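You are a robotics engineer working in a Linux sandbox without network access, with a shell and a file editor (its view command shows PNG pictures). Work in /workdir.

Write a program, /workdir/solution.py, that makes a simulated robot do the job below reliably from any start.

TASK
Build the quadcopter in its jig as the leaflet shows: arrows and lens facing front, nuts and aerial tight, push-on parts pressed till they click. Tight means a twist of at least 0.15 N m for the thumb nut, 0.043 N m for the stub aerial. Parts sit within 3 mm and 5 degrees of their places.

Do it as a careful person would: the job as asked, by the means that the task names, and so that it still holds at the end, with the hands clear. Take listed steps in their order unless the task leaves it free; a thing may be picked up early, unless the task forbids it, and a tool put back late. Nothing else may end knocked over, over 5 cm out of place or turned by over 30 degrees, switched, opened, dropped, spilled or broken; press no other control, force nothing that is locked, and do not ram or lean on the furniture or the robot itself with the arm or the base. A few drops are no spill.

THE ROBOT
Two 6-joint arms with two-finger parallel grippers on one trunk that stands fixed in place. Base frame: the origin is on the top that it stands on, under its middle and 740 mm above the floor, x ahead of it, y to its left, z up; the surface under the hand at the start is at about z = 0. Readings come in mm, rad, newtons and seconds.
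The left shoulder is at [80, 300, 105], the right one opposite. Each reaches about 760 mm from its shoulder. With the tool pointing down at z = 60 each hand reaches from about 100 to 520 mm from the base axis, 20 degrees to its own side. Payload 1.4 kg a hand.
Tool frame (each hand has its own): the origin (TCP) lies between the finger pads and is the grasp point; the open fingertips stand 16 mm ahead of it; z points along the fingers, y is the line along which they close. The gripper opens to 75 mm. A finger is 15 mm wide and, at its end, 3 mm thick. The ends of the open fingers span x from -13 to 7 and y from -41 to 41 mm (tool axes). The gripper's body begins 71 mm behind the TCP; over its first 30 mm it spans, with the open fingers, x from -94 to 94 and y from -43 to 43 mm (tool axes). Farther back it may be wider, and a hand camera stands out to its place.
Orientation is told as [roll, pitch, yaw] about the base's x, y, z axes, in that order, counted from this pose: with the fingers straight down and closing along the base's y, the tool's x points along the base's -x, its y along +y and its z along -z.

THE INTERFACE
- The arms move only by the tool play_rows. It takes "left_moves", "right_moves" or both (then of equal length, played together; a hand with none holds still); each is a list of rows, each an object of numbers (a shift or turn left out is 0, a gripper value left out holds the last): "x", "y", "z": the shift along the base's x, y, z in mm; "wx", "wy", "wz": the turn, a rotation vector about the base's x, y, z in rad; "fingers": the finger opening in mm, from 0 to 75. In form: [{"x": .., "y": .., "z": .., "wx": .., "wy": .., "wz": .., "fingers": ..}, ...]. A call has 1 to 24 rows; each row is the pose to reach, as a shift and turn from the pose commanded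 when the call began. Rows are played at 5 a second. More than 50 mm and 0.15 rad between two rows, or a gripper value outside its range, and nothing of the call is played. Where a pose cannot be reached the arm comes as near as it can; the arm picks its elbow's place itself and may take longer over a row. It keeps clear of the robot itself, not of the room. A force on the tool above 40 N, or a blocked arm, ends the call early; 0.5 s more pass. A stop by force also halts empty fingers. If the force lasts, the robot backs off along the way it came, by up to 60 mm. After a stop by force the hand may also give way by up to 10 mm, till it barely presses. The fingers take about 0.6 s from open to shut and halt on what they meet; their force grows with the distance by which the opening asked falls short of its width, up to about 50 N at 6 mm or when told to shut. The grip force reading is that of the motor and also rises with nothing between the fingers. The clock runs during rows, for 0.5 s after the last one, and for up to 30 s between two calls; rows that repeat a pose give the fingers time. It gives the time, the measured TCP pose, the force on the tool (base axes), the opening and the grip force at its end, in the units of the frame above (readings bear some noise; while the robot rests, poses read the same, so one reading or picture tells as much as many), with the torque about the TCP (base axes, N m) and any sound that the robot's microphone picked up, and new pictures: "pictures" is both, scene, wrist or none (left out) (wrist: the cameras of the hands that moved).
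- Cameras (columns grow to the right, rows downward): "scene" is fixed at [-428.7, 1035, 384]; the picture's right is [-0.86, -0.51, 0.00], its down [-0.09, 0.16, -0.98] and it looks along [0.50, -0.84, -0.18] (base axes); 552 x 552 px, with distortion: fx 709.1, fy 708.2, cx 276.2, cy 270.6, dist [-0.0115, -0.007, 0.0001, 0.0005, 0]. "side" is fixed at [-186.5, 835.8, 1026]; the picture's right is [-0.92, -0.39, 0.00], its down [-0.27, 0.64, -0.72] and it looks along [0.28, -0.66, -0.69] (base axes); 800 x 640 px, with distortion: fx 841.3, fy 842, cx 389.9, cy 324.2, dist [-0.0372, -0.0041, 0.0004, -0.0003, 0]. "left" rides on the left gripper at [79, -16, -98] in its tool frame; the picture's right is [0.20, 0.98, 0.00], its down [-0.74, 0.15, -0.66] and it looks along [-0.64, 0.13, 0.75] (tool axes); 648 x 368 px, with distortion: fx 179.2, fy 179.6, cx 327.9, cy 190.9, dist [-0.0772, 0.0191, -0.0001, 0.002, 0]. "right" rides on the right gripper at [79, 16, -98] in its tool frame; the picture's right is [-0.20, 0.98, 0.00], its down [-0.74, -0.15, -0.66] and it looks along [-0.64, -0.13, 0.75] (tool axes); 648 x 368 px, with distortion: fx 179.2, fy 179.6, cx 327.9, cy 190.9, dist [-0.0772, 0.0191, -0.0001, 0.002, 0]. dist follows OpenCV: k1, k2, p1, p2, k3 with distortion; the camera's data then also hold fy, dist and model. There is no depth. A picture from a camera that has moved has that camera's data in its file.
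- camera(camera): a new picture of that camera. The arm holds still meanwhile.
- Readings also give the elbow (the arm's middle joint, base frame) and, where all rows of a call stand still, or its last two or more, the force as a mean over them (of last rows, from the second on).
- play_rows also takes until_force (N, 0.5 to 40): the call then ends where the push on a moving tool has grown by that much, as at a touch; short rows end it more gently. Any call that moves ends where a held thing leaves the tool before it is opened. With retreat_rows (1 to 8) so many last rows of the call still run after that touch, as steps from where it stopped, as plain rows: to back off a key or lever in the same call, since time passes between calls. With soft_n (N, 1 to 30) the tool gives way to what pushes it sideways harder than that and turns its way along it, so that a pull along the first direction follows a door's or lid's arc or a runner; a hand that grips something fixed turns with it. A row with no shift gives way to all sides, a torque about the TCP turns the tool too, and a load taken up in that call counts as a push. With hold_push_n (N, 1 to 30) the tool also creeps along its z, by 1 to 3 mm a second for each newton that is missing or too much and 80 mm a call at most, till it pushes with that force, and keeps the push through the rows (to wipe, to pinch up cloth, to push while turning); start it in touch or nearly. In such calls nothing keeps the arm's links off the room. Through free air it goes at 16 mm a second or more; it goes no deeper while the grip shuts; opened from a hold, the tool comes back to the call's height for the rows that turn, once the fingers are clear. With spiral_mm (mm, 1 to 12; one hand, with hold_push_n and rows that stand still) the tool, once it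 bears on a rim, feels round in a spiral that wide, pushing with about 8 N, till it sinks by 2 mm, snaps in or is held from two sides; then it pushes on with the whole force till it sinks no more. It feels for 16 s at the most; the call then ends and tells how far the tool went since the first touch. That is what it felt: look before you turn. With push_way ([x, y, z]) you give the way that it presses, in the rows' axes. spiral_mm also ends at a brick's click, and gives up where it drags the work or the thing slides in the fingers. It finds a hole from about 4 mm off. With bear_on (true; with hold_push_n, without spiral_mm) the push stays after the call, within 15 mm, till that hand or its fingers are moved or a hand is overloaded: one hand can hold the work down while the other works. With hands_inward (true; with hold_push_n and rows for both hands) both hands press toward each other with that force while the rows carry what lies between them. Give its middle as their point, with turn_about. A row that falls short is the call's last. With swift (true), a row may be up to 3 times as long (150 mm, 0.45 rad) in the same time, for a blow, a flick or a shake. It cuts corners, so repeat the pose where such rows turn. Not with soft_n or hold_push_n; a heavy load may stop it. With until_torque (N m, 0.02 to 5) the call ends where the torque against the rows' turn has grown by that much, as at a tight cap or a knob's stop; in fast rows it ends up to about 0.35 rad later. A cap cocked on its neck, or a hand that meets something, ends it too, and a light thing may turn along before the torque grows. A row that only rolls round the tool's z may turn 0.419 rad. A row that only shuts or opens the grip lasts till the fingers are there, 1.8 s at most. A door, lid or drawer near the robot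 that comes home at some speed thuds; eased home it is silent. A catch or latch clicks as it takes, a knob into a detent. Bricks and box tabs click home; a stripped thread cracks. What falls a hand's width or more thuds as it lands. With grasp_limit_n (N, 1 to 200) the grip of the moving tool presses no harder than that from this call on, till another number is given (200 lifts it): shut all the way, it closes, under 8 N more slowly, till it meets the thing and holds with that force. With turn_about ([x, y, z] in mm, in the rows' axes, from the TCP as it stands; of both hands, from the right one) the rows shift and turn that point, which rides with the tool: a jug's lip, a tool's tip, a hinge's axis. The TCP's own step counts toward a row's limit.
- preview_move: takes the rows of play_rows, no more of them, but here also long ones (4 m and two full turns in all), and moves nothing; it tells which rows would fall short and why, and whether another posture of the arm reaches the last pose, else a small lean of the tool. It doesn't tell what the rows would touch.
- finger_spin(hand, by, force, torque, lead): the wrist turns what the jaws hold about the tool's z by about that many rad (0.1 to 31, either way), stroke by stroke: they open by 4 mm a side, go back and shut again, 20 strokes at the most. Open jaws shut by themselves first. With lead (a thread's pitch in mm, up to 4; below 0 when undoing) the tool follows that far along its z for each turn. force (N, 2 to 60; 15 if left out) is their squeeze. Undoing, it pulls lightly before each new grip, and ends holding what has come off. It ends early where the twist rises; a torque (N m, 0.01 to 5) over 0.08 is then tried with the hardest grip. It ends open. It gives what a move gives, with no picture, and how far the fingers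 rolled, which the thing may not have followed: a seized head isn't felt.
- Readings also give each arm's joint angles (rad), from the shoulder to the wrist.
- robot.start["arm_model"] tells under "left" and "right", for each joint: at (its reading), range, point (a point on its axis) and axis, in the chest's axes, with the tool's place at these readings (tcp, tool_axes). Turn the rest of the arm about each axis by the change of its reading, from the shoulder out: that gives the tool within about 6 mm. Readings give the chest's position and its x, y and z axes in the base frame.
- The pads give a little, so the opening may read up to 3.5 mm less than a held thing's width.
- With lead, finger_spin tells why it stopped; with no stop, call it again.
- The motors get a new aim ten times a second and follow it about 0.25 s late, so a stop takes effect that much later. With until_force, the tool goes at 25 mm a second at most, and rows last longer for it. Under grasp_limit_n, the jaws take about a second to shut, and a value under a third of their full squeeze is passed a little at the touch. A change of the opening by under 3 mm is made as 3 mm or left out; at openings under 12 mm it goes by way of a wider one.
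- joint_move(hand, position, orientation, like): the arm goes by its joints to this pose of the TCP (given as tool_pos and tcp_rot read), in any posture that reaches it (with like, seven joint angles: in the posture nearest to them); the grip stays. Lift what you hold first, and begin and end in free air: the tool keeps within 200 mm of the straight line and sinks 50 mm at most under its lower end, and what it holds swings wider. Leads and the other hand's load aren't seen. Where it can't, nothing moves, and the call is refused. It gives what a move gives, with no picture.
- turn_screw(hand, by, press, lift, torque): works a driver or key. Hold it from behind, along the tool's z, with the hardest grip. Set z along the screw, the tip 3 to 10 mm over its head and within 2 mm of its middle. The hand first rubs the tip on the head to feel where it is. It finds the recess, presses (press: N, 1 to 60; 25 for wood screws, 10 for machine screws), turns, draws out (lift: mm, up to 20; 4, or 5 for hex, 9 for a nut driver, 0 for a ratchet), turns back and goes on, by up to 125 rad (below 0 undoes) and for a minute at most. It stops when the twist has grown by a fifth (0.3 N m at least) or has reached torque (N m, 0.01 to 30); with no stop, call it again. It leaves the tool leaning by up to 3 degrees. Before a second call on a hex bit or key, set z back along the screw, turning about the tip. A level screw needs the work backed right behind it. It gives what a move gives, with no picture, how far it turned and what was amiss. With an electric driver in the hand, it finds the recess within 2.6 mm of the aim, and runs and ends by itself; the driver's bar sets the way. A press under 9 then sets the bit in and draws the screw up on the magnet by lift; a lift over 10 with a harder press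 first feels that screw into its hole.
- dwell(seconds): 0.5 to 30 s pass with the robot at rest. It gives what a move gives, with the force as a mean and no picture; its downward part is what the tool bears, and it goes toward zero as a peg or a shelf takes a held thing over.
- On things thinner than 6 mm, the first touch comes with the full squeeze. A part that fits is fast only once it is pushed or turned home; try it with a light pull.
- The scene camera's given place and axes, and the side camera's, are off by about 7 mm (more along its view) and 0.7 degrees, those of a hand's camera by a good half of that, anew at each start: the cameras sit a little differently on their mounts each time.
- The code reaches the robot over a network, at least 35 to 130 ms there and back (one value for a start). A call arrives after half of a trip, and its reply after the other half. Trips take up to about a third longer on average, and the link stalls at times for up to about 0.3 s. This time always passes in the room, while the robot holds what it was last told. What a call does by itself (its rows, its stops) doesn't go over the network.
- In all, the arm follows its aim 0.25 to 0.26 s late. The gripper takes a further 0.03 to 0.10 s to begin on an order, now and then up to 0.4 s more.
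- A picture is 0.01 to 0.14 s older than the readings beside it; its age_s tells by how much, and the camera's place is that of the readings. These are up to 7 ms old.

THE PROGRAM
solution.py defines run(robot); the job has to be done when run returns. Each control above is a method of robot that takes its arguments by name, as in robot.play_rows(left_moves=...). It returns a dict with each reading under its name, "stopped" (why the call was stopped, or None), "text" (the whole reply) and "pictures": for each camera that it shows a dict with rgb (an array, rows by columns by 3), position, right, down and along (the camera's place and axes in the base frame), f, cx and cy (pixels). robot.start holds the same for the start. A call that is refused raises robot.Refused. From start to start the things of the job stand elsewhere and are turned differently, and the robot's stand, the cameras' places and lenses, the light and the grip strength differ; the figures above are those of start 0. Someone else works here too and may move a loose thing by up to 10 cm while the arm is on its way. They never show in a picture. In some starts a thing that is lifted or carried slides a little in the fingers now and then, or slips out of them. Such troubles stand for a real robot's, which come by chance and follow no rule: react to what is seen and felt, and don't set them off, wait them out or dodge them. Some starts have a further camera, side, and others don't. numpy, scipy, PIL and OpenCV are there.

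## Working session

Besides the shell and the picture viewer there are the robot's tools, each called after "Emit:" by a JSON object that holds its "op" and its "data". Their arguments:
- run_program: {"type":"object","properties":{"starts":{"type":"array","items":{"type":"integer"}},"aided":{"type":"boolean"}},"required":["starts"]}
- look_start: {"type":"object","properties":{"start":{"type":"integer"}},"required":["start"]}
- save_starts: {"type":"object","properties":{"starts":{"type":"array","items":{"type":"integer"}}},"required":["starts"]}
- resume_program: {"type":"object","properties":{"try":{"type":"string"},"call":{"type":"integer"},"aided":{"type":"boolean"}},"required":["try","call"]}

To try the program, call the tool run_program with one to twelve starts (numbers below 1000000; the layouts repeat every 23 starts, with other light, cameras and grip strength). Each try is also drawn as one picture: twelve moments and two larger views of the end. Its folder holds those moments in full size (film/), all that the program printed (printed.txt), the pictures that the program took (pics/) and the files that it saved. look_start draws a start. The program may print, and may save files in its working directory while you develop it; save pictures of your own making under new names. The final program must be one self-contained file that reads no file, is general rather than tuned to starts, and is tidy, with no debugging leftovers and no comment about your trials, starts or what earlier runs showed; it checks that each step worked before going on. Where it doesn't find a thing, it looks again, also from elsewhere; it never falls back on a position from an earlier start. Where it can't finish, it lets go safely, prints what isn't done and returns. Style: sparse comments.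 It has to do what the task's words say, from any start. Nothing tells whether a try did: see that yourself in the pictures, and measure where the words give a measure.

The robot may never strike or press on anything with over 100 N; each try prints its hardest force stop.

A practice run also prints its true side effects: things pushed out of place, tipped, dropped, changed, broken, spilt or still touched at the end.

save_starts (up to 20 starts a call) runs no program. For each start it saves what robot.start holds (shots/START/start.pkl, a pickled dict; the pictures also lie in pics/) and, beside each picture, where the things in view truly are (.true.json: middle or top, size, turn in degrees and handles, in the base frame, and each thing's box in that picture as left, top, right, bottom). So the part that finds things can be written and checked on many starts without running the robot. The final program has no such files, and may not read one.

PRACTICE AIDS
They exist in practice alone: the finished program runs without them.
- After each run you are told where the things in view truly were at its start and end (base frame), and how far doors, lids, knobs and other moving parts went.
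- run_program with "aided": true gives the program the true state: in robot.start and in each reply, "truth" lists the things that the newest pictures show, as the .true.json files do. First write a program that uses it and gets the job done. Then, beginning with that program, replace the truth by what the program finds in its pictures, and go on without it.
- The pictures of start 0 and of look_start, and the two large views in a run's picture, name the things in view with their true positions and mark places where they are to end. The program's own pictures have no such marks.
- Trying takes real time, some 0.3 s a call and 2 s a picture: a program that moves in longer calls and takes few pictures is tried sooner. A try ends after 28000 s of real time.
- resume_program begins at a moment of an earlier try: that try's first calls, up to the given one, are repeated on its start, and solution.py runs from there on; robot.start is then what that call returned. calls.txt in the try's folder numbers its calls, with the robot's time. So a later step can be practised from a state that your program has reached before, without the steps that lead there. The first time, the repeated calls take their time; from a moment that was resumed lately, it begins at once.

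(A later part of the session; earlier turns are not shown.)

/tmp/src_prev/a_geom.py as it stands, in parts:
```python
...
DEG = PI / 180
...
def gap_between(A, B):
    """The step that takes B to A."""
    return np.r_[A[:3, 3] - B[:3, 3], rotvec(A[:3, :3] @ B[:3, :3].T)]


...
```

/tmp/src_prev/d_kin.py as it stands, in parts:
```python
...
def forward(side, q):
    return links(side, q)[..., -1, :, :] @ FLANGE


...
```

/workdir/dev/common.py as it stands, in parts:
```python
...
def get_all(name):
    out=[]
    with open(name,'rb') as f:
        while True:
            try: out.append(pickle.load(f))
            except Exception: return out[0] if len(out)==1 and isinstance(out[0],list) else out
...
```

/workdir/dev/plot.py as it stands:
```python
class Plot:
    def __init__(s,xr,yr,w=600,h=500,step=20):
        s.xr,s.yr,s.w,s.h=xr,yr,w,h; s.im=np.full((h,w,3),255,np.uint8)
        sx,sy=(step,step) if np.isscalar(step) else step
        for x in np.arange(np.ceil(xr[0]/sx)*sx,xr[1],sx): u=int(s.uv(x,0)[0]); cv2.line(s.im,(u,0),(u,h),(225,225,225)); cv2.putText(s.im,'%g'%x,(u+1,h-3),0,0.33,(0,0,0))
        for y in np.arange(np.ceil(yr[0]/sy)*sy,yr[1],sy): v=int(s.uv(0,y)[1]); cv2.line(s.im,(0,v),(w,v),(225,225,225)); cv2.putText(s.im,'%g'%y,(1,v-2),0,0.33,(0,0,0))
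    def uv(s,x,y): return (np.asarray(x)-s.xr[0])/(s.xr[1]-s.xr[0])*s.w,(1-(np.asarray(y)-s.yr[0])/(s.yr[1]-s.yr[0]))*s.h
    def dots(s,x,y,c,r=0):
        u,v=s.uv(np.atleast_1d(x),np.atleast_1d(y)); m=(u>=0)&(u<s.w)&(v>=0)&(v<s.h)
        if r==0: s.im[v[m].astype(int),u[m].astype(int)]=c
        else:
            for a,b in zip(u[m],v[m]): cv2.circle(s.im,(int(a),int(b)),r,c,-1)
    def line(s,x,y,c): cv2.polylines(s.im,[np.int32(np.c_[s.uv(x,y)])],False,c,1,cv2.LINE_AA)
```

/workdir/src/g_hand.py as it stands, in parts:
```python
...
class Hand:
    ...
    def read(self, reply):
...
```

Emit:
{"op": "run_program", "data": {"starts": [48,49,50,68,51,52,55,56,60,61,62,65], "aided": true}}

```text
start 48: the program ran to its end; ended at 636 s after 374 calls; force stops 0; side effects: none; picture: runs/035_start48/film.png
truly, at the start (base frame, mm): motor arm middle [234.0, 320.0, 14.0], turned 80.0 degrees; motor arm middle [386.0, 210.0, 14.0], turned -167.0 degrees; motor arm middle [460.0, 300.0, 14.0], turned -62.0 degrees; motor arm middle [340.0, 332.0, 14.0], turned -82.0 degrees; power board middle [226.0, -120.0, 10.0], turned 44.0 degrees; small battery middle [166.0, 398.0, 13.0], turned 51.0 degrees; thumb nut middle [257.0, 421.0, 10.0], turned -65.0 degrees; thumb nut middle [262.0, 485.0, 10.0], turned -63.0 degrees; thumb nut middle [388.0, 401.0, 10.0], turned -86.0 degrees; thumb nut middle [335.0, 497.0, 10.0], turned -96.0 degrees; flight controller middle [201.0, 18.0, 5.0], turned 48.0 degrees; dome cover middle [280.0, -362.0, 20.0], turned -136.0 degrees; nose camera middle [479.0, 400.0, 12.0], turned 145.0 degrees; stub aerial middle [433.0, 460.0, 21.0], turned -92.0 degrees; positioning puck middle [343.0, -112.0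, 12.0], turned -175.0 degrees; teal propeller middle [210.0, 108.0, 9.0], turned 105.0 degrees
truly, at the end (base frame, mm): motor arm middle [234.0, 320.0, 14.0], turned 80.0 degrees; motor arm middle [386.0, 210.0, 14.0], turned -167.0 degrees; motor arm middle [460.0, 300.0, 14.0], turned -62.0 degrees; motor arm middle [340.0, 332.0, 14.0], turned -82.0 degrees; power board middle [226.0, -120.0, 10.0], turned 44.0 degrees; small battery middle [166.0, 398.0, 13.0], turned 51.0 degrees; thumb nut middle [250.0, 436.0, 12.0], turned -18.0 degrees; thumb nut middle [262.0, 485.0, 10.0], turned -63.0 degrees; thumb nut middle [388.0, 401.0, 10.0], turned -86.0 degrees; thumb nut middle [335.0, 497.0, 10.0], turned -96.0 degrees; flight controller middle [201.0, 18.0, 5.0], turned 48.0 degrees; dome cover middle [280.0, -362.0, 20.0], turned -136.0 degrees; nose camera middle [318.0, 69.0, 43.0], turned -89.0 degrees; stub aerial middle [433.0, 460.0, 21.0], turned -92.0 degrees; positioning puck middle [343.0, -112.0, 12.0], turned -175.0 degrees; teal propeller middle [210.0, 108.0, 9.0], turned 105.0 degrees

start 49: the program ran to its end; ended at 548 s after 335 calls; force stops 0; side effects: none; picture: runs/035_start49/film.png
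truly, at the start (base frame, mm): motor arm middle [87.0, 46.0, 14.0], turned -100.0 degrees; motor arm middle [162.0, 415.0, 14.0], turned -92.0 degrees; motor arm middle [171.0, 277.0, 14.0], turned -91.0 degrees; motor arm middle [396.0, 164.0, 14.0], turned -27.0 degrees; power board middle [262.0, -173.0, 10.0], turned -26.0 degrees; small battery middle [294.0, 238.0, 13.0], turned -128.0 degrees; thumb nut middle [226.0, 240.0, 10.0], turned -116.0 degrees; thumb nut middle [328.0, 377.0, 10.0], turned 3.0 degrees; thumb nut middle [268.0, 357.0, 10.0], turned -88.0 degrees; thumb nut middle [250.0, 446.0, 10.0], turned -92.0 degrees; flight controller middle [154.0, -351.0, 5.0], turned -179.0 degrees; dome cover middle [283.0, -336.0, 20.0], turned -26.0 degrees; nose camera middle [412.0, 307.0, 12.0], turned 110.0 degrees; stub aerial middle [392.0, 464.0, 7.0], turned 119.0 degrees; positioning puck middle [127.0, -40.0, 12.0], turned 92.0 degrees; teal propeller middle [57.0, -137.0, 9.0], turned -94.0 degrees
truly, at the end (base frame, mm): motor arm middle [87.0, 46.0, 14.0], turned -100.0 degrees; motor arm middle [162.0, 415.0, 14.0], turned -92.0 degrees; motor arm middle [171.0, 277.0, 14.0], turned -91.0 degrees; motor arm middle [396.0, 164.0, 14.0], turned -27.0 degrees; power board middle [262.0, -173.0, 10.0], turned -26.0 degrees; small battery middle [294.0, 238.0, 13.0], turned -128.0 degrees; thumb nut middle [226.0, 240.0, 10.0], turned -116.0 degrees; thumb nut middle [328.0, 377.0, 10.0], turned 3.0 degrees; thumb nut middle [268.0, 357.0, 10.0], turned -88.0 degrees; thumb nut middle [250.0, 446.0, 10.0], turned -92.0 degrees; flight controller middle [154.0, -351.0, 5.0], turned -179.0 degrees; dome cover middle [283.0, -336.0, 20.0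], turned -26.0 degrees; nose camera middle [269.0, 20.0, 43.0], turned -89.0 degrees; stub aerial middle [392.0, 464.0, 7.0], turned 119.0 degrees; positioning puck middle [127.0, -40.0, 12.0], turned 92.0 degrees; teal propeller middle [57.0, -137.0, 9.0], turned -94.0 degrees

start 50: the program ran to its end; ended at 791 s after 427 calls; force stops 0; side effects: none; picture: runs/035_start50/film.png
truly, at the start (base frame, mm): motor arm middle [202.0, 23.0, 14.0], turned -120.0 degrees; motor arm middle [317.0, 288.0, 14.0], turned 35.0 degrees; motor arm middle [371.0, 174.0, 14.0], turned -3.0 degrees; motor arm middle [542.0, 320.0, 14.0], turned -42.0 degrees; power board middle [217.0, -205.0, 10.0], turned 127.0 degrees; small battery middle [244.0, 178.0, 13.0], turned -141.0 degrees; thumb nut middle [191.0, 323.0, 10.0], turned -77.0 degrees; thumb nut middle [136.0, 398.0, 10.0], turned -36.0 degrees; thumb nut middle [403.0, 357.0, 10.0], turned -100.0 degrees; thumb nut middle [318.0, 414.0, 10.0], turned -91.0 degrees; flight controller middle [249.0, -68.0, 5.0], turned -158.0 degrees; dome cover middle [380.0, -388.0, 20.0], turned -167.0 degrees; nose camera middle [507.0, 459.0, 12.0], turned -81.0 degrees; stub aerial middle [371.0, 454.0, 21.0], turned -110.0 degrees; positioning puck middle [392.0, -145.0, 12.0], turned -171.0 degrees; teal propeller middle [280.0, -431.0, 9.0], turned -26.0 degrees
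truly, at the end (base frame, mm): motor arm middle [202.0, 23.0, 14.0], turned -120.0 degrees; motor arm middle [317.0, 288.0, 14.0], turned 35.0 degrees; motor arm middle [371.0, 174.0, 14.0], turned -3.0 degrees; motor arm middle [542.0, 320.0, 14.0], turned -42.0 degrees; power board middle [217.0, -205.0, 10.0], turned 127.0 degrees; small battery middle [244.0, 178.0, 13.0], turned -141.0 degrees; thumb nut middle [191.0, 323.0, 10.0], turned -77.0 degrees; thumb nut middle [136.0, 398.0, 10.0], turned -36.0 degrees; thumb nut middle [403.0, 357.0, 10.0], turned -100.0 degrees; thumb nut middle [419.0, 54.0, 52.0], turned -141.0 degrees; flight controller middle [249.0, -68.0, 5.0], turned -158.0 degrees; dome cover middle [380.0, -388.0, 20.0], turned -167.0 degrees; nose camera middle [319.0, 21.0, 46.0], turned -96.0 degrees; stub aerial middle [371.0, 454.0, 21.0], turned -110.0 degrees; positioning puck middle [392.0, -145.0, 12.0], turned -171.0 degrees; teal propeller middle [280.0, -431.0, 9.0], turned -26.0 degrees

start 68: the program ran to its end; ended at 568 s after 373 calls; force stops 1, the hardest at 48 N; side effects: none; picture: runs/035_start68/film.png
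truly, at the start (base frame, mm): motor arm middle [270.0, 77.0, 14.0], turned 69.0 degrees; motor arm middle [491.0, 218.0, 14.0], turned 139.0 degrees; motor arm middle [95.0, 59.0, 14.0], turned -2.0 degrees; motor arm middle [190.0, 205.0, 14.0], turned 75.0 degrees; power board middle [148.0, -60.0, 10.0], turned -48.0 degrees; small battery middle [371.0, 140.0, 13.0], turned 7.0 degrees; thumb nut middle [260.0, 269.0, 10.0], turned -72.0 degrees; thumb nut middle [285.0, 349.0, 10.0], turned -8.0 degrees; thumb nut middle [284.0, 201.0, 10.0], turned -83.0 degrees; thumb nut middle [337.0, 242.0, 10.0], turned -128.0 degrees; flight controller middle [170.0, -431.0, 5.0], turned -90.0 degrees; dome cover middle [268.0, -278.0, 20.0], turned -97.0 degrees; nose camera middle [430.0, 336.0, 12.0], turned -172.0 degrees; stub aerial middle [408.0, 235.0, 21.0], turned -106.0 degrees; positioning puck middle [399.0, -251.0, 12.0], turned 126.0 degrees; orange propeller middle [432.0, -364.0, 9.0], turned -165.0 degrees
truly, at the end (base frame, mm): motor arm middle [270.0, 77.0, 14.0], turned 69.0 degrees; motor arm middle [491.0, 218.0, 14.0], turned 139.0 degrees; motor arm middle [95.0, 59.0, 14.0], turned -2.0 degrees; motor arm middle [190.0, 205.0, 14.0], turned 75.0 degrees; power board middle [148.0, -60.0, 10.0], turned -48.0 degrees; small battery middle [384.0, 141.0, 13.0], turned 14.0 degrees; thumb nut middle [260.0, 269.0, 10.0], turned -72.0 degrees; thumb nut middle [285.0, 349.0, 10.0], turned -8.0 degrees; thumb nut middle [284.0, 201.0, 10.0], turned -83.0 degrees; thumb nut middle [419.0, -46.0, 52.0], turned 170.0 degrees; flight controller middle [170.0, -431.0, 5.0], turned -90.0 degrees; dome cover middle [268.0, -278.0, 20.0], turned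 -97.0 degrees; nose camera middle [243.0, -66.0, 14.0], turned -89.0 degrees; stub aerial middle [397.0, 260.0, 7.0], turned -160.0 degrees; positioning puck middle [399.0, -251.0, 12.0], turned 126.0 degrees; teal propeller middle [130.0, -474.0, 9.0], turned 7.0 degrees

start 51: the program ran to its end; ended at 558 s after 361 calls; force stops 1, the hardest at 40 N; side effects: quad frame was pushed out of place; picture: runs/035_start51/film.png
truly, at the start (base frame, mm): motor arm middle [231.0, 53.0, 14.0], turned -35.0 degrees; motor arm middle [533.0, 328.0, 14.0], turned -121.0 degrees; motor arm middle [313.0, 150.0, 14.0], turned 165.0 degrees; motor arm middle [402.0, 65.0, 14.0], turned -30.0 degrees; power board middle [399.0, -321.0, 10.0], turned -19.0 degrees; small battery middle [143.0, 178.0, 13.0], turned 141.0 degrees; thumb nut middle [343.0, 218.0, 10.0], turned -112.0 degrees; thumb nut middle [239.0, 353.0, 10.0], turned -123.0 degrees; thumb nut middle [425.0, 209.0, 10.0], turned -90.0 degrees; thumb nut middle [350.0, 312.0, 10.0], turned -64.0 degrees; flight controller middle [161.0, -412.0, 5.0], turned -38.0 degrees; dome cover middle [271.0, -496.0, 20.0], turned -155.0 degrees; nose camera middle [485.0, 66.0, 12.0], turned -22.0 degrees; stub aerial middle [278.0, 220.0, 7.0], turned -52.0 degrees; positioning puck middle [185.0, -84.0, 12.0], turned 173.0 degrees; teal propeller middle [423.0, -448.0, 9.0], turned -177.0 degrees
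truly, at the end (base frame, mm): motor arm middle [231.0, 53.0, 14.0], turned -35.0 degrees; motor arm middle [533.0, 328.0, 14.0], turned -121.0 degrees; motor arm middle [313.0, 150.0, 14.0], turned 165.0 degrees; motor arm middle [402.0, 66.0, 14.0], turned -29.0 degrees; power board middle [399.0, -321.0, 10.0], turned -19.0 degrees; small battery middle [143.0, 178.0, 13.0], turned 141.0 degrees; thumb nut middle [428.0, 24.0, 11.0], turned -15.0 degrees; thumb nut middle [239.0, 353.0, 10.0], turned -123.0 degrees; thumb nut middle [425.0, 209.0, 10.0], turned -90.0 degrees; thumb nut middle [350.0, 312.0, 10.0], turned -64.0 degrees; flight controller middle [161.0, -412.0, 5.0], turned -38.0 degrees; dome cover middle [271.0, -496.0, 20.0], turned -155.0 degrees; nose camera middle [370.0, -124.0, 42.0], turned -72.0 degrees; stub aerial middle [278.0, 220.0, 7.0], turned -52.0 degrees; positioning puck middle [185.0, -84.0, 12.0], turned 173.0 degrees; teal propeller middle [423.0, -448.0, 9.0], turned -177.0 degrees

start 52: the program ran to its end; ended at 521 s after 318 calls; force stops 0; side effects: none; picture: runs/035_start52/film.png
truly, at the start (base frame, mm): motor arm middle [213.0, 114.0, 14.0], turned -40.0 degrees; motor arm middle [560.0, 380.0, 14.0], turned 180.0 degrees; motor arm middle [426.0, 205.0, 14.0], turned -110.0 degrees; motor arm middle [539.0, 256.0, 14.0], turned -19.0 degrees; power board middle [142.0, -169.0, 10.0], turned 75.0 degrees; small battery middle [152.0, 222.0, 13.0], turned -55.0 degrees; thumb nut middle [352.0, 272.0, 10.0], turned -71.0 degrees; thumb nut middle [270.0, 376.0, 10.0], turned -90.0 degrees; thumb nut middle [363.0, 324.0, 10.0], turned -67.0 degrees; thumb nut middle [292.0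, 443.0, 10.0], turned -119.0 degrees; flight controller middle [409.0, -202.0, 5.0], turned 167.0 degrees; dome cover middle [275.0, -335.0, 20.0], turned -25.0 degrees; nose camera middle [356.0, 183.0, 12.0], turned -165.0 degrees; stub aerial middle [263.0, 310.0, 7.0], turned 79.0 degrees; positioning puck middle [388.0, -149.0, 12.0], turned -17.0 degrees; teal propeller middle [226.0, -82.0, 9.0], turned -14.0 degrees
truly, at the end (base frame, mm): motor arm middle [213.0, 114.0, 14.0], turned -40.0 degrees; motor arm middle [560.0, 380.0, 14.0], turned 180.0 degrees; motor arm middle [426.0, 205.0, 14.0], turned -110.0 degrees; motor arm middle [539.0, 256.0, 14.0], turned -19.0 degrees; power board middle [142.0, -169.0, 10.0], turned 75.0 degrees; small battery middle [152.0, 222.0, 13.0], turned -55.0 degrees; thumb nut middle [352.0, 272.0, 10.0], turned -71.0 degrees; thumb nut middle [270.0, 376.0, 10.0], turned -90.0 degrees; thumb nut middle [363.0, 324.0, 10.0], turned -67.0 degrees; thumb nut middle [292.0, 443.0, 10.0], turned -119.0 degrees; flight controller middle [409.0, -202.0, 5.0], turned 167.0 degrees; dome cover middle [275.0, -335.0, 20.0], turned -25.0 degrees; nose camera middle [258.0, 28.0, 14.0], turned -178.0 degrees; stub aerial middle [263.0, 310.0, 7.0], turned 79.0 degrees; positioning puck middle [388.0, -149.0, 12.0], turned -17.0 degrees; teal propeller middle [226.0, -82.0, 9.0], turned -14.0 degrees

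start 55: the program ran to its end; ended at 215 s after 81 calls; force stops 0; side effects: none; picture: runs/035_start55/film.png
truly, at the start (base frame, mm): motor arm middle [164.0, 255.0, 14.0], turned -78.0 degrees; motor arm middle [239.0, 231.0, 14.0], turned 98.0 degrees; motor arm middle [659.0, 396.0, 14.0], turned -55.0 degrees; motor arm middle [355.0, 265.0, 14.0], turned -55.0 degrees; power board middle [172.0, 59.0, 10.0], turned -17.0 degrees; small battery middle [432.0, 362.0, 13.0], turned 34.0 degrees; thumb nut middle [271.0, 404.0, 10.0], turned 94.0 degrees; thumb nut middle [268.0, 454.0, 10.0], turned -62.0 degrees; thumb nut middle [267.0, 318.0, 10.0], turned -55.0 degrees; thumb nut middle [407.0, 427.0, 10.0], turned -77.0 degrees; flight controller middle [396.0, -269.0, 5.0], turned 156.0 degrees; dome cover middle [169.0, -321.0, 20.0], turned -62.0 degrees; nose camera middle [71.0, 454.0, 12.0], turned -83.0 degrees; stub aerial middle [357.0, 352.0, 21.0], turned -123.0 degrees; positioning puck middle [454.0, -366.0, 12.0], turned 171.0 degrees; teal propeller middle [232.0, -56.0, 9.0], turned 172.0 degrees
truly, at the end (base frame, mm): motor arm middle [164.0, 255.0, 14.0], turned -78.0 degrees; motor arm middle [239.0, 231.0, 14.0], turned 98.0 degrees; motor arm middle [659.0, 396.0, 14.0], turned -55.0 degrees; motor arm middle [355.0, 265.0, 14.0], turned -55.0 degrees; power board middle [172.0, 59.0, 10.0], turned -17.0 degrees; small battery middle [432.0, 362.0, 13.0], turned 34.0 degrees; thumb nut middle [271.0, 404.0, 10.0], turned 94.0 degrees; thumb nut middle [268.0, 454.0, 10.0], turned -62.0 degrees; thumb nut middle [267.0, 318.0, 10.0], turned -55.0 degrees; thumb nut middle [407.0, 427.0, 10.0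], turned -77.0 degrees; flight controller middle [396.0, -269.0, 5.0], turned 156.0 degrees; dome cover middle [169.0, -321.0, 20.0], turned -62.0 degrees; nose camera middle [145.0, 440.0, 12.0], turned -102.0 degrees; stub aerial middle [357.0, 352.0, 21.0], turned -123.0 degrees; positioning puck middle [454.0, -366.0, 12.0], turned 171.0 degrees; teal propeller middle [232.0, -56.0, 9.0], turned 172.0 degrees

start 56: the program ran to its end; ended at 605 s after 376 calls; force stops 1, the hardest at 40 N; side effects: none; picture: runs/035_start56/film.png
truly, at the start (base frame, mm): motor arm middle [521.0, 250.0, 14.0], turned 167.0 degrees; motor arm middle [451.0, 108.0, 14.0], turned 21.0 degrees; motor arm middle [385.0, 185.0, 14.0], turned -6.0 degrees; motor arm middle [253.0, 78.0, 14.0], turned -75.0 degrees; power board middle [289.0, -299.0, 10.0], turned -89.0 degrees; small battery middle [190.0, 327.0, 13.0], turned -133.0 degrees; thumb nut middle [158.0, 186.0, 10.0], turned -69.0 degrees; thumb nut middle [180.0, 235.0, 10.0], turned -121.0 degrees; thumb nut middle [347.0, 258.0, 10.0], turned -125.0 degrees; thumb nut middle [264.0, 227.0, 10.0], turned -81.0 degrees; flight controller middle [221.0, -24.0, 5.0], turned 47.0 degrees; dome cover middle [154.0, -402.0, 20.0], turned 52.0 degrees; nose camera middle [473.0, 184.0, 12.0], turned 170.0 degrees; stub aerial middle [418.0, 331.0, 21.0], turned -68.0 degrees; positioning puck middle [391.0, -248.0, 12.0], turned 40.0 degrees; teal propeller middle [506.0, -413.0, 9.0], turned -144.0 degrees
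truly, at the end (base frame, mm): motor arm middle [521.0, 250.0, 14.0], turned 167.0 degrees; motor arm middle [451.0, 108.0, 14.0], turned 21.0 degrees; motor arm middle [385.0, 185.0, 14.0], turned -6.0 degrees; motor arm middle [253.0, 78.0, 14.0], turned -75.0 degrees; power board middle [289.0, -299.0, 10.0], turned -89.0 degrees; small battery middle [190.0, 327.0, 13.0], turned -133.0 degrees; thumb nut middle [158.0, 186.0, 10.0], turned -69.0 degrees; thumb nut middle [180.0, 235.0, 10.0], turned -121.0 degrees; thumb nut middle [419.0, -46.0, 52.0], turned -155.0 degrees; thumb nut middle [264.0, 227.0, 10.0], turned -81.0 degrees; flight controller middle [221.0, -24.0, 5.0], turned 47.0 degrees; dome cover middle [154.0, -402.0, 20.0], turned 52.0 degrees; nose camera middle [237.0, -75.0, 14.0], turned -67.0 degrees; stub aerial middle [418.0, 331.0, 21.0], turned -68.0 degrees; positioning puck middle [391.0, -248.0, 12.0], turned 40.0 degrees; teal propeller middle [506.0, -413.0, 9.0], turned -144.0 degrees

start 60: the program ran to its end; ended at 451 s after 241 calls; force stops 0; side effects: none; picture: runs/035_start60/film.png
truly, at the start (base frame, mm): motor arm middle [266.0, 214.0, 14.0], turned -142.0 degrees; motor arm middle [365.0, 202.0, 14.0], turned 78.0 degrees; motor arm middle [117.0, 163.0, 14.0], turned -76.0 degrees; motor arm middle [617.0, 355.0, 14.0], turned -131.0 degrees; power board middle [567.0, -397.0, 10.0], turned -36.0 degrees; small battery middle [395.0, 351.0, 13.0], turned 36.0 degrees; thumb nut middle [311.0, 308.0, 10.0], turned -113.0 degrees; thumb nut middle [274.0, 447.0, 10.0], turned -84.0 degrees; thumb nut middle [253.0, 386.0, 10.0], turned -92.0 degrees; thumb nut middle [208.0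, 383.0, 10.0], turned -72.0 degrees; flight controller middle [314.0, -267.0, 5.0], turned 147.0 degrees; dome cover middle [244.0, -400.0, 20.0], turned -29.0 degrees; nose camera middle [416.0, 157.0, 12.0], turned -8.0 degrees; stub aerial middle [518.0, 362.0, 21.0], turned -69.0 degrees; positioning puck middle [328.0, -173.0, 12.0], turned -174.0 degrees; teal propeller middle [411.0, -244.0, 9.0], turned 164.0 degrees
truly, at the end (base frame, mm): motor arm middle [266.0, 214.0, 14.0], turned -142.0 degrees; motor arm middle [365.0, 202.0, 14.0], turned 78.0 degrees; motor arm middle [117.0, 163.0, 14.0], turned -76.0 degrees; motor arm middle [617.0, 355.0, 14.0], turned -131.0 degrees; power board middle [567.0, -397.0, 10.0], turned -36.0 degrees; small battery middle [397.0, 350.0, 13.0], turned 39.0 degrees; thumb nut middle [311.0, 308.0, 10.0], turned -112.0 degrees; thumb nut middle [274.0, 447.0, 10.0], turned -84.0 degrees; thumb nut middle [253.0, 386.0, 10.0], turned -92.0 degrees; thumb nut middle [208.0, 383.0, 10.0], turned -72.0 degrees; flight controller middle [314.0, -267.0, 5.0], turned 147.0 degrees; dome cover middle [244.0, -400.0, 20.0], turned -29.0 degrees; nose camera middle [319.0, 20.0, 43.0], turned -91.0 degrees; stub aerial middle [518.0, 362.0, 21.0], turned -69.0 degrees; positioning puck middle [328.0, -173.0, 12.0], turned -174.0 degrees; teal propeller middle [411.0, -244.0, 9.0], turned 164.0 degrees
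solution.py:823: RuntimeWarning: invalid value encountered in cast
  i = np.clip((points[..., 1] - cls.ORIGIN[1] + 0.5).astype(int), 0, cls.SHAPE[0] - 1)
solution.py:824: RuntimeWarning: invalid value encountered in cast
  j = np.clip((points[..., 0] - cls.ORIGIN[0] + 0.5).astype(int), 0, cls.SHAPE[1] - 1)

start 61: the program ran to its end; ended at 569 s after 327 calls; force stops 0; side effects: quad nut0 is still touched; picture: runs/035_start61/film.png
truly, at the start (base frame, mm): motor arm middle [139.0, 176.0, 14.0], turned -82.0 degrees; motor arm middle [447.0, 211.0, 14.0], turned -93.0 degrees; motor arm middle [118.0, 418.0, 14.0], turned -29.0 degrees; motor arm middle [568.0, 310.0, 14.0], turned 137.0 degrees; power board middle [485.0, -305.0, 10.0], turned 174.0 degrees; small battery middle [482.0, 383.0, 13.0], turned -76.0 degrees; thumb nut middle [295.0, 275.0, 10.0], turned -42.0 degrees; thumb nut middle [283.0, 424.0, 10.0], turned -6.0 degrees; thumb nut middle [369.0, 223.0, 10.0], turned 144.0 degrees; thumb nut middle [200.0, 383.0, 10.0], turned -77.0 degrees; flight controller middle [257.0, -173.0, 5.0], turned 133.0 degrees; dome cover middle [127.0, -156.0, 20.0], turned 106.0 degrees; nose camera middle [559.0, 446.0, 12.0], turned -20.0 degrees; stub aerial middle [380.0, 444.0, 21.0], turned -60.0 degrees; positioning puck middle [407.0, -101.0, 12.0], turned -167.0 degrees; teal propeller middle [181.0, 19.0, 9.0], turned -118.0 degrees
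truly, at the end (base frame, mm): motor arm middle [139.0, 176.0, 14.0], turned -82.0 degrees; motor arm middle [447.0, 211.0, 14.0], turned -93.0 degrees; motor arm middle [118.0, 418.0, 14.0], turned -29.0 degrees; motor arm middle [568.0, 310.0, 14.0], turned 137.0 degrees; power board middle [485.0, -305.0, 10.0], turned 174.0 degrees; small battery middle [482.0, 383.0, 13.0], turned -76.0 degrees; thumb nut middle [407.0, 50.0, 61.0], turned -66.0 degrees; thumb nut middle [283.0, 424.0, 10.0], turned -6.0 degrees; thumb nut middle [369.0, 223.0, 10.0], turned 144.0 degrees; thumb nut middle [200.0, 383.0, 10.0], turned -77.0 degrees; flight controller middle [257.0, -173.0, 5.0], turned 133.0 degrees; dome cover middle [127.0, -156.0, 20.0], turned 106.0 degrees; nose camera middle [308.0, 11.0, 52.0], turned -87.0 degrees; stub aerial middle [380.0, 444.0, 21.0], turned -60.0 degrees; positioning puck middle [407.0, -101.0, 12.0], turned -167.0 degrees; teal propeller middle [181.0, 19.0, 9.0], turned -118.0 degrees

start 62: the program ran to its end; ended at 525 s after 320 calls; force stops 0; side effects: trainer leaflet is still touched; picture: runs/035_start62/film.png
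truly, at the start (base frame, mm): motor arm middle [184.0, 88.0, 14.0], turned 151.0 degrees; motor arm middle [380.0, 316.0, 14.0], turned -174.0 degrees; motor arm middle [212.0, 322.0, 14.0], turned 110.0 degrees; motor arm middle [445.0, 236.0, 14.0], turned 128.0 degrees; power board middle [215.0, -20.0, 10.0], turned 72.0 degrees; small battery middle [454.0, 486.0, 13.0], turned -174.0 degrees; thumb nut middle [271.0, 321.0, 10.0], turned -101.0 degrees; thumb nut middle [180.0, 427.0, 10.0], turned -90.0 degrees; thumb nut middle [385.0, 411.0, 10.0], turned -84.0 degrees; thumb nut middle [284.0, 511.0, 10.0], turned -83.0 degrees; flight controller middle [472.0, -248.0, 5.0], turned -124.0 degrees; dome cover middle [224.0, -339.0, 20.0], turned -81.0 degrees; nose camera middle [177.0, 478.0, 12.0], turned -139.0 degrees; stub aerial middle [493.0, 390.0, 7.0], turned 157.0 degrees; positioning puck middle [345.0, -222.0, 12.0], turned 100.0 degrees; teal propeller middle [472.0, -389.0, 9.0], turned -27.0 degrees
truly, at the end (base frame, mm): motor arm middle [184.0, 88.0, 14.0], turned 151.0 degrees; motor arm middle [380.0, 316.0, 14.0], turned -174.0 degrees; motor arm middle [212.0, 322.0, 14.0], turned 110.0 degrees; motor arm middle [445.0, 236.0, 14.0], turned 128.0 degrees; power board middle [215.0, -20.0, 10.0], turned 72.0 degrees; small battery middle [454.0, 486.0, 13.0], turned -174.0 degrees; thumb nut middle [271.0, 321.0, 10.0], turned -101.0 degrees; thumb nut middle [180.0, 427.0, 10.0], turned -90.0 degrees; thumb nut middle [385.0, 411.0, 10.0], turned -84.0 degrees; thumb nut middle [284.0, 511.0, 10.0], turned -83.0 degrees; flight controller middle [472.0, -248.0, 5.0], turned -124.0 degrees; dome cover middle [224.0, -339.0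, 20.0], turned -81.0 degrees; nose camera middle [323.0, 64.0, 47.0], turned -95.0 degrees; stub aerial middle [493.0, 390.0, 7.0], turned 157.0 degrees; positioning puck middle [345.0, -222.0, 12.0], turned 100.0 degrees; teal propeller middle [472.0, -389.0, 9.0], turned -27.0 degrees

start 65: the program ran to its end; ended at 454 s after 288 calls; force stops 0; side effects: none; picture: runs/035_start65/film.png
truly, at the start (base frame, mm): motor arm middle [270.0, 179.0, 14.0], turned -165.0 degrees; motor arm middle [401.0, 233.0, 14.0], turned 4.0 degrees; motor arm middle [165.0, 276.0, 14.0], turned -123.0 degrees; motor arm middle [123.0, 427.0, 14.0], turned 66.0 degrees; power board middle [140.0, 130.0, 10.0], turned -101.0 degrees; small battery middle [363.0, 333.0, 13.0], turned -165.0 degrees; thumb nut middle [217.0, 358.0, 10.0], turned -111.0 degrees; thumb nut middle [209.0, 420.0, 10.0], turned 31.0 degrees; thumb nut middle [256.0, 307.0, 10.0], turned -176.0 degrees; thumb nut middle [295.0, 385.0, 10.0], turned -101.0 degrees; flight controller middle [495.0, -459.0, 5.0], turned 15.0 degrees; dome cover middle [185.0, -162.0, 20.0], turned 126.0 degrees; nose camera middle [298.0, 449.0, 12.0], turned 25.0 degrees; stub aerial middle [449.0, 421.0, 21.0], turned -111.0 degrees; positioning puck middle [384.0, -308.0, 12.0], turned -81.0 degrees; teal propeller middle [196.0, -366.0, 9.0], turned 10.0 degrees
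truly, at the end (base frame, mm): motor arm middle [270.0, 179.0, 14.0], turned -165.0 degrees; motor arm middle [401.0, 233.0, 14.0], turned 4.0 degrees; motor arm middle [165.0, 276.0, 14.0], turned -123.0 degrees; motor arm middle [123.0, 427.0, 14.0], turned 66.0 degrees; power board middle [140.0, 130.0, 10.0], turned -101.0 degrees; small battery middle [363.0, 333.0, 13.0], turned -165.0 degrees; thumb nut middle [217.0, 358.0, 10.0], turned -111.0 degrees; thumb nut middle [209.0, 420.0, 10.0], turned 31.0 degrees; thumb nut middle [256.0, 307.0, 10.0], turned -176.0 degrees; thumb nut middle [369.0, 55.0, 61.0], turned 20.0 degrees; flight controller middle [495.0, -459.0, 5.0], turned 15.0 degrees; dome cover middle [185.0, -162.0, 20.0], turned 126.0 degrees; nose camera middle [267.0, 25.0, 53.0], turned -91.0 degrees; stub aerial middle [449.0, 421.0, 21.0], turned -111.0 degrees; positioning puck middle [384.0, -308.0, 12.0], turned -81.0 degrees; teal propeller middle [196.0, -366.0, 9.0], turned 10.0 degrees
```

```bash
cd /workdir; python - <<'EOF'
import glob,collections,re
D=collections.defaultdict(str)
for f in sorted(glob.glob('runs/035*/log.txt')):
    L=open(f).read().split('\n'); s=f.split('start')[1][:2]; row=''
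    for l in L:
        if l.startswith('RES'):
            w=l.split(); D[w[1],w[3]]+=w[4][0]; row+=w[4][0]
        elif l.startswith('=='): row+=' '+l.split()[1][:2]+':'
        elif l.startswith(('sol.','fault','CLICK','missing','END')) or 'Error' in l: row+=' {'+l[:75]+'}'
    print(s,row)
for k,v in D.items(): print(k,v,collections.Counter(v))
EOF
```

```text
48  {missing []} no: no:dnydddnynddyddy th: {fault the left arm was held up on its way} th: {fault the left arm was held up on its way} th: {fault the left arm was held up on its way} th: {fault the left arm was held up on its way} th: {fault the left arm was held up on its way} {AttributeError: 'NoneType' object has no attribute 'hand'} {END t 636 cpu 51 rss 264}
49  {missing []} no: no:ndyddnnydndddyd th: {fault the left arm was held up on its way} th: {fault the left arm was held up on its way} th: {fault the left arm was held up on its way} th: {fault the left arm was held up on its way} th: {fault the left arm was held up on its way} {AttributeError: 'NoneType' object has no attribute 'hand'} {END t 548 cpu 47 rss 259}
50  {missing ['nose camera']} no: no:nnnnddddyddddyd th: {fault the left arm was held up on its way} th: {fault the left arm was held up on its way} th:ddddynyyyd {END t 791 cpu 99 rss 278}
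51  {missing []} no:nnnnnnnnnddddyd th: {fault the left arm was held up on its way} th: {fault the left arm was held up on its way} th: {fault the left arm was held up on its way} th:dddddddddd {END t 558 cpu 38 rss 264}
52  {missing []} no:nddnddyddddnydd th: {fault the left arm was held up on its way} th: {fault the left arm was held up on its way} th: {fault the left arm was held up on its way} th: {fault the left arm was held up on its way} th: {fault the left arm was held up on its way} {AttributeError: 'NoneType' object has no attribute 'hand'} {END t 521 cpu 36 rss 262}
55  {missing []} no: {fault the nose camera is not where it was} {sol.GiveUp: no nose camera is within reach} {END t 215 cpu 43 rss 266}
56  {missing []} no:nnnnddnnnndnydd th: {fault the left arm was held up on its way} th: {fault the left arm was held up on its way} th: {fault the left arm was held up on its way} th:nnnydyydyy {END t 605 cpu 38 rss 259}
60  {missing []} no:nnndddynndddydd th: {fault the left arm was held up on its way} th: {fault the left arm was held up on its way} th: {ValueError: cannot convert float NaN to integer} {END t 451 cpu 34 rss 260}
61  {missing []} no:ddddddddddddddd th:dyynnnnnnn {END t 569 cpu 75 rss 269}
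62  {missing []} no:nndnddyddddnddy th: {fault the left arm was held up on its way} th: {fault the left arm was held up on its way} th: {fault the left arm was held up on its way} th: {fault the left arm was held up on its way} th: {fault the left arm was held up on its way} {AttributeError: 'NoneType' object has no attribute 'hand'} {END t 525 cpu 39 rss 260}
65  {missing []} no:dyddddyddddnddd th:ddynnnnyyy {END t 454 cpu 35 rss 260}
68  {missing []} no:dddnnnddndddydd th: {fault the left arm was held up on its way} th: {fault the left arm was held up on its way} th: {fault the left arm was held up on its way} th: {fault something has been moved} th:ddyynynddy {END t 568 cpu 42 rss 264}
('nose', 'plain') ddnnndnnndndndddnddddn Counter({'d': 12, 'n': 10})
('nose', '(4,2)') nndnndnndynnnyddnyyydd Counter({'n': 10, 'd': 7, 'y': 5})
('nose', '(6,2)') yyyyndnnddnnnndddddddd Counter({'d': 11, 'n': 7, 'y': 4})
('nose', '(7,4)') dnddnynnndnndnddndddnn Counter({'n': 11, 'd': 10, 'y': 1})
('nose', 'tilt') ddddnddddnddddddndddddddddddddndd Counter({'d': 29, 'n': 4})
('nose', '(5,1)') ydddnnddnnd Counter({'d': 6, 'n': 4, 'y': 1})
('nose', 'spiral') ddydyddyddydyddyddydddddddydddydd Counter({'d': 24, 'y': 9})
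('thumb', 'plain') ddnddd Counter({'d': 5, 'n': 1})
('thumb', '(4,2)') dnddnyyndndy Counter({'d': 5, 'n': 4, 'y': 3})
('thumb', '(6,2)') dyddnyynynyn Counter({'y': 5, 'n': 4, 'd': 3})
('thumb', '(7,4)') dyddydnnnyyd Counter({'d': 5, 'y': 4, 'n': 3})
('thumb', '(5,1)') yydddynnnynd Counter({'y': 4, 'd': 4, 'n': 4})
('thumb', 'spiral') ddynyy Counter({'y': 3, 'd': 2, 'n': 1})
```

```bash
cd /workdir && grep -h -B1 -A2 "^ spiral" runs/035_start{48,52,56,61,65}/log.txt | cut -c1-420 | grep -v "^--" | head -24; grep -h "held up \|^held up" runs/035_start48/log.txt | cut -c1-250 | head -4
```

```text
lowered [ 1.1 -0.4  4.2 -0.1 -0.2 -0.2] gap 21.0 F [ 0.8 -1.   4.4] TRUE [[319.0, 70.0, 47.0], -90.0, 0]
 spiral [-2.1 -0.8  1.   0.   0.9 -0.6] gap 21.0 F [-1.1  2.8  8.4] the left tool went since the first touch: [-1.3, -0.3, -1.4] 443.1
 rest [-2.1 -0.9  1.1  0.   0.9 -0.6] gap 21.0 F [-1.7  1.4  8.3]
lowered [-2.1 -0.9  1.1  0.   0.9 -0.6] gap 21.0 F [-1.7  1.4  8.3] TRUE [[316.0, 70.0, 45.0], -90.0, 1]
lowered [ 1.  -1.8  4.4 -0.4 -0.1 -0.1] gap 20.9 F [ 0.6 -1.   3.7] TRUE [[319.0, 20.0, 47.0], -90.0, 0]
 spiral [-1.2 -2.2  2.  -0.9  2.6  0.1] gap 20.9 F [-2.6  1.1  9.7] the left tool went since the first touch: [-1.4, -0.2, -1.7] 323.1
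 rest [-1.  -2.1  2.  -1.   2.6  0.2] gap 20.9 F [-0.3  0.6  9.5]
lowered [-1.  -2.1  2.  -1.   2.6  0.2] gap 20.9 F [-0.3  0.6  9.5] TRUE [[317.0, 19.0, 45.0], -90.0, 3]
lowered [ 1.2 -0.6  5.1 -0.3 -0.2 -0.1] gap 21.1 F [ 0.7 -1.   2.6] TRUE [[320.0, -80.0, 47.0], -90.0, 0]
 spiral [-0.6 -0.7  1.5 -1.7  1.1 -0.7] gap 21.1 F [-4.5  1.9  7.2] the left tool went since the first touch: [-2.2, 0.0, -1.7] 339.1
 rest [-0.6 -0.7  1.5 -1.7  1.1 -0.7] gap 21.1 F [-3.6  2.2  8.8]
lowered [-0.6 -0.7  1.5 -1.7  1.1 -0.7] gap 21.1 F [-3.6  2.2  8.8] TRUE [[317.0, -80.0, 45.0], -91.0, 2]
lowered [-1.  -0.8 12.8 -0.1 -0.1 -0.2] gap 22.1 F [ 0.8 -1.3  1.9] TRUE [[416.0, -46.0, 61.0], -156.0, 1]
 spiral [ 4.3 -2.2  4.  -6.7 -7.8  1.1] gap 22.1 F [ 0.5 -0.1 -0.8] the left tool went since the first touch: [1.6, 1.2, -8.9] | stops so far: 1, the hardest at 40 N | stopped in row 3 (left hand): it sank and bears again, or is held from two sides; the commanded pose is now the measured one 601.4
 rest [ 4.  -2.1  3.8 -6.7 -7.8  1.1] gap 22.1 F [ 0.6 -0.5 -0.1]
lowered [ 4.  -2.1  3.8 -6.7 -7.8  1.1] gap 22.1 F [ 0.6 -0.5 -0.1] TRUE [[419.0, -45.0, 53.0], -155.0, 1]
lowered [-1.8  0.2 12.9 -0.   0.1 -0. ] gap 23.8 F [ 1.7 -0.8  5. ] TRUE [[417.0, 53.0, 61.0], -72.0, 1]
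 spiral [-0.9 -2.4 10.9 -2.1 -5.8  1.5] gap 23.6 F [2.3 3.5 8.3] the left tool went since the first touch: [0.3, -0.1, -0.7] 564.9
 rest [-0.9 -2.5 10.8 -2.1 -5.8  1.3] gap 23.6 F [ 2.4  2.8 10. ]
lowered [-0.9 -2.5 10.8 -2.1 -5.8  1.3] gap 23.6 F [ 2.4  2.8 10. ] TRUE [[418.0, 53.0, 61.0], -67.0, 0]
lowered [ 0.4  1.7 13.2 -0.1 -0.4  0. ] gap 23.6 F [ 3.1 -0.3  4.2] TRUE [[369.0, 57.0, 62.0], 21.0, 0]
 spiral [-0.7 -0.7 10.4 -2.5  1.4 -0.6] gap 23.6 F [-2.2  2.2  8. ] the left tool went since the first touch: [0.0, -0.3, -1.2] 449.7
 rest [-0.2 -0.2 10.3 -2.4  1.3 -0.5] gap 23.6 F [-0.5  1.6  6.8]
lowered [-0.2 -0.2 10.3 -2.4  1.3 -0.5] gap 23.6 F [-0.5  1.6  6.8] TRUE [[369.0, 56.0, 61.0], 21.0, 4]
held up  [-0.65  0.47  1.47  1.19  1.6  -0.66] [-0.65  0.45  1.44  1.25  1.61 -0.65] gap 31.0 F [-1.5  0.7 -0.5]
held up  [-0.65  0.5   1.36  1.27  1.59 -0.67] [-0.65  0.47  1.34  1.33  1.59 -0.67] gap 31.0 F [ 0.7  0.2 -0.1]
held up  [-0.65  0.51  1.35  1.23  1.58 -0.68] [-0.65  0.51  1.31  1.29  1.59 -0.68] gap 31.0 F [ 0.4  0.3 -0.7]
held up  [-0.65  0.53  1.34  1.18  1.58 -0.7 ] [-0.65  0.52  1.31  1.24  1.58 -0.7 ] gap 31.0 F [-0.5 -0.1  0.3]
```

```bash
cd /workdir && cat > /tmp/sp.py <<'EOF'
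exec(open('dev/lib.py').read())
for f in sorted(glob.glob('runs/035*')):
    P=get_all(f+'/plays.pkl')
    for i,p in enumerate(P):
        if 'spiral_mm' in p['how']:
            F=lambda q:forward(p['side'],q); g=lambda x,y:(lambda d:np.r_[d[:3],d[3:]/DEG].round(1))(gap_between(F(x),F(y)))
            print(f[-2:],p['n'],'dt %.1f'%(p['t']-P[i-1]['t']),'lead0',g(p['a0'],p['q0'])[:3],'moved',g(p['q'],p['q0']),'F',p['force'],'then',g(P[i+1]['q'],p['q'])[:3],P[i+1]['force'])
            if f[-2:]=='48':
                for r in P[i+2:i+7]: print('     ',r['n'],len(r['aims']),'aim-q',g(r['aims'][-1],r['q']),r['force'])
EOF
python /tmp/sp.py
```

```text
48 244 dt 17.0 lead0 [-0.   0.6 -7.8] moved [-4.1 -1.8 -3.2  0.2  1.1 -0.7] F [-1.1  2.8  8.4] then [-0.  -0.1  0.1] [-1.7  1.4  8.3]
      246 3 aim-q [ 1.7 -1.8 -2.8 -0.2 -0.5 -0.1] [ 0.2 -0.2  1.6]
      247 3 aim-q [-5.2  5.4 18.5  0.2  0.7 -1. ] [-1.4  1.3 -0.1]
      248 4 aim-q [-3.7  4.2 18.  -0.1  0.2 -1.1] [-0.8  0.2  0. ]
      249 4 aim-q [-3.7  4.2 18.  -0.1  0.2 -1.1] [-1.5  0.7 -0.5]
      250 3 aim-q [-1.2 -1.4 12.6 -1.2 -0.  -0.8] [-0.8  2.2  1.2]
49 206 dt 17.0 lead0 [ 1.2 -0.5 -7.3] moved [-2.5 -1.  -7.1 -0.2  1.3 -0.1] F [-0.5  2.4  8.9] then [0.1 0.1 0. ] [-0.6  0.8  8.5]
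50 260 dt 17.0 lead0 [-0.6  0.6 -7.7] moved [ 1.   1.2 -1.7  0.2  4.4 -0.3] F [-0.6 -0.4  9.9] then [-0.3 -0.2 -0.2] [-1.  -0.3 10.6]
51 197 dt 17.2 lead0 [ 0.1 -1.5 -7.6] moved [ 2.9  1.6 -4.1  0.9  5.4 -1.8] F [-3.  -0.6 10. ] then [ 0.   0.  -0.2] [-3.7  1.  11.2]
52 178 dt 17.0 lead0 [-0.5  1.2 -8.1] moved [-1.1 -0.2 -2.2 -0.6  2.8  0.3] F [-2.6  1.1  9.7] then [0.2 0.1 0. ] [-0.3  0.6  9.5]
56 185 dt 16.9 lead0 [-0.5 -0.3 -6.4] moved [ 0.1  1.3 -3.3 -1.4  1.3 -0.4] F [-4.5  1.9  7.2] then [0. 0. 0.] [-3.6  2.2  8.8]
56 373 dt 13.6 lead0 [-1.  -2.7 -1.2] moved [ 1.8  1.1 -8.6 -6.7 -7.8  1.3] F [ 0.5 -0.1 -0.8] then [-0.2  0.1 -0.2] [ 0.6 -0.5 -0.1]
60 176 dt 17.3 lead0 [-0.2 -0.2 -8.2] moved [ 0.1 -0.2 -2.2  0.   4.3 -0.2] F [-2.2  1.6  9.2] then [ 0.1  0.1 -0. ] [-1.8  1.8  8.5]
61 324 dt 16.9 lead0 [ 0.4 -0.4 -4.5] moved [-2.6 -3.3 -1.  -2.2 -5.8  1.4] F [2.3 3.5 8.3] then [ 0.  -0.  -0.1] [ 2.4  2.8 10. ]
62 195 dt 17.0 lead0 [ 0.3  0.4 -7.8] moved [-0.5  0.9 -2.9 -0.1  1.8 -0.7] F [-1.6  1.7  8.5] then [-0.  -0.1  0. ] [-1.7  0.3  8.2]
65 285 dt 16.9 lead0 [-2.3 -3.  -3.6] moved [ 0.8 -0.  -2.6 -2.4  1.7 -0.4] F [-2.2  2.2  8. ] then [ 0.  -0.2 -0.1] [-0.5  1.6  6.8]
68 176 dt 17.1 lead0 [ 0.5  1.  -4.4] moved [ 0.1  0.1 -4.  -0.6  3.8 -1.4] F [-2.6  1.   9. ] then [ 0.1 -0.  -0. ] [-1.7  1.8 10. ]
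68 370 dt 4.2 lead0 [ 0.8 -2.   0.1] moved [ 1.4 -2.1 -8.5 -1.2 -0.7 -0.1] F [ 1.5 -1.9 -0.2] then [-0.1 -0.  -0.3] [-0.3 -1.2  0.5]
```

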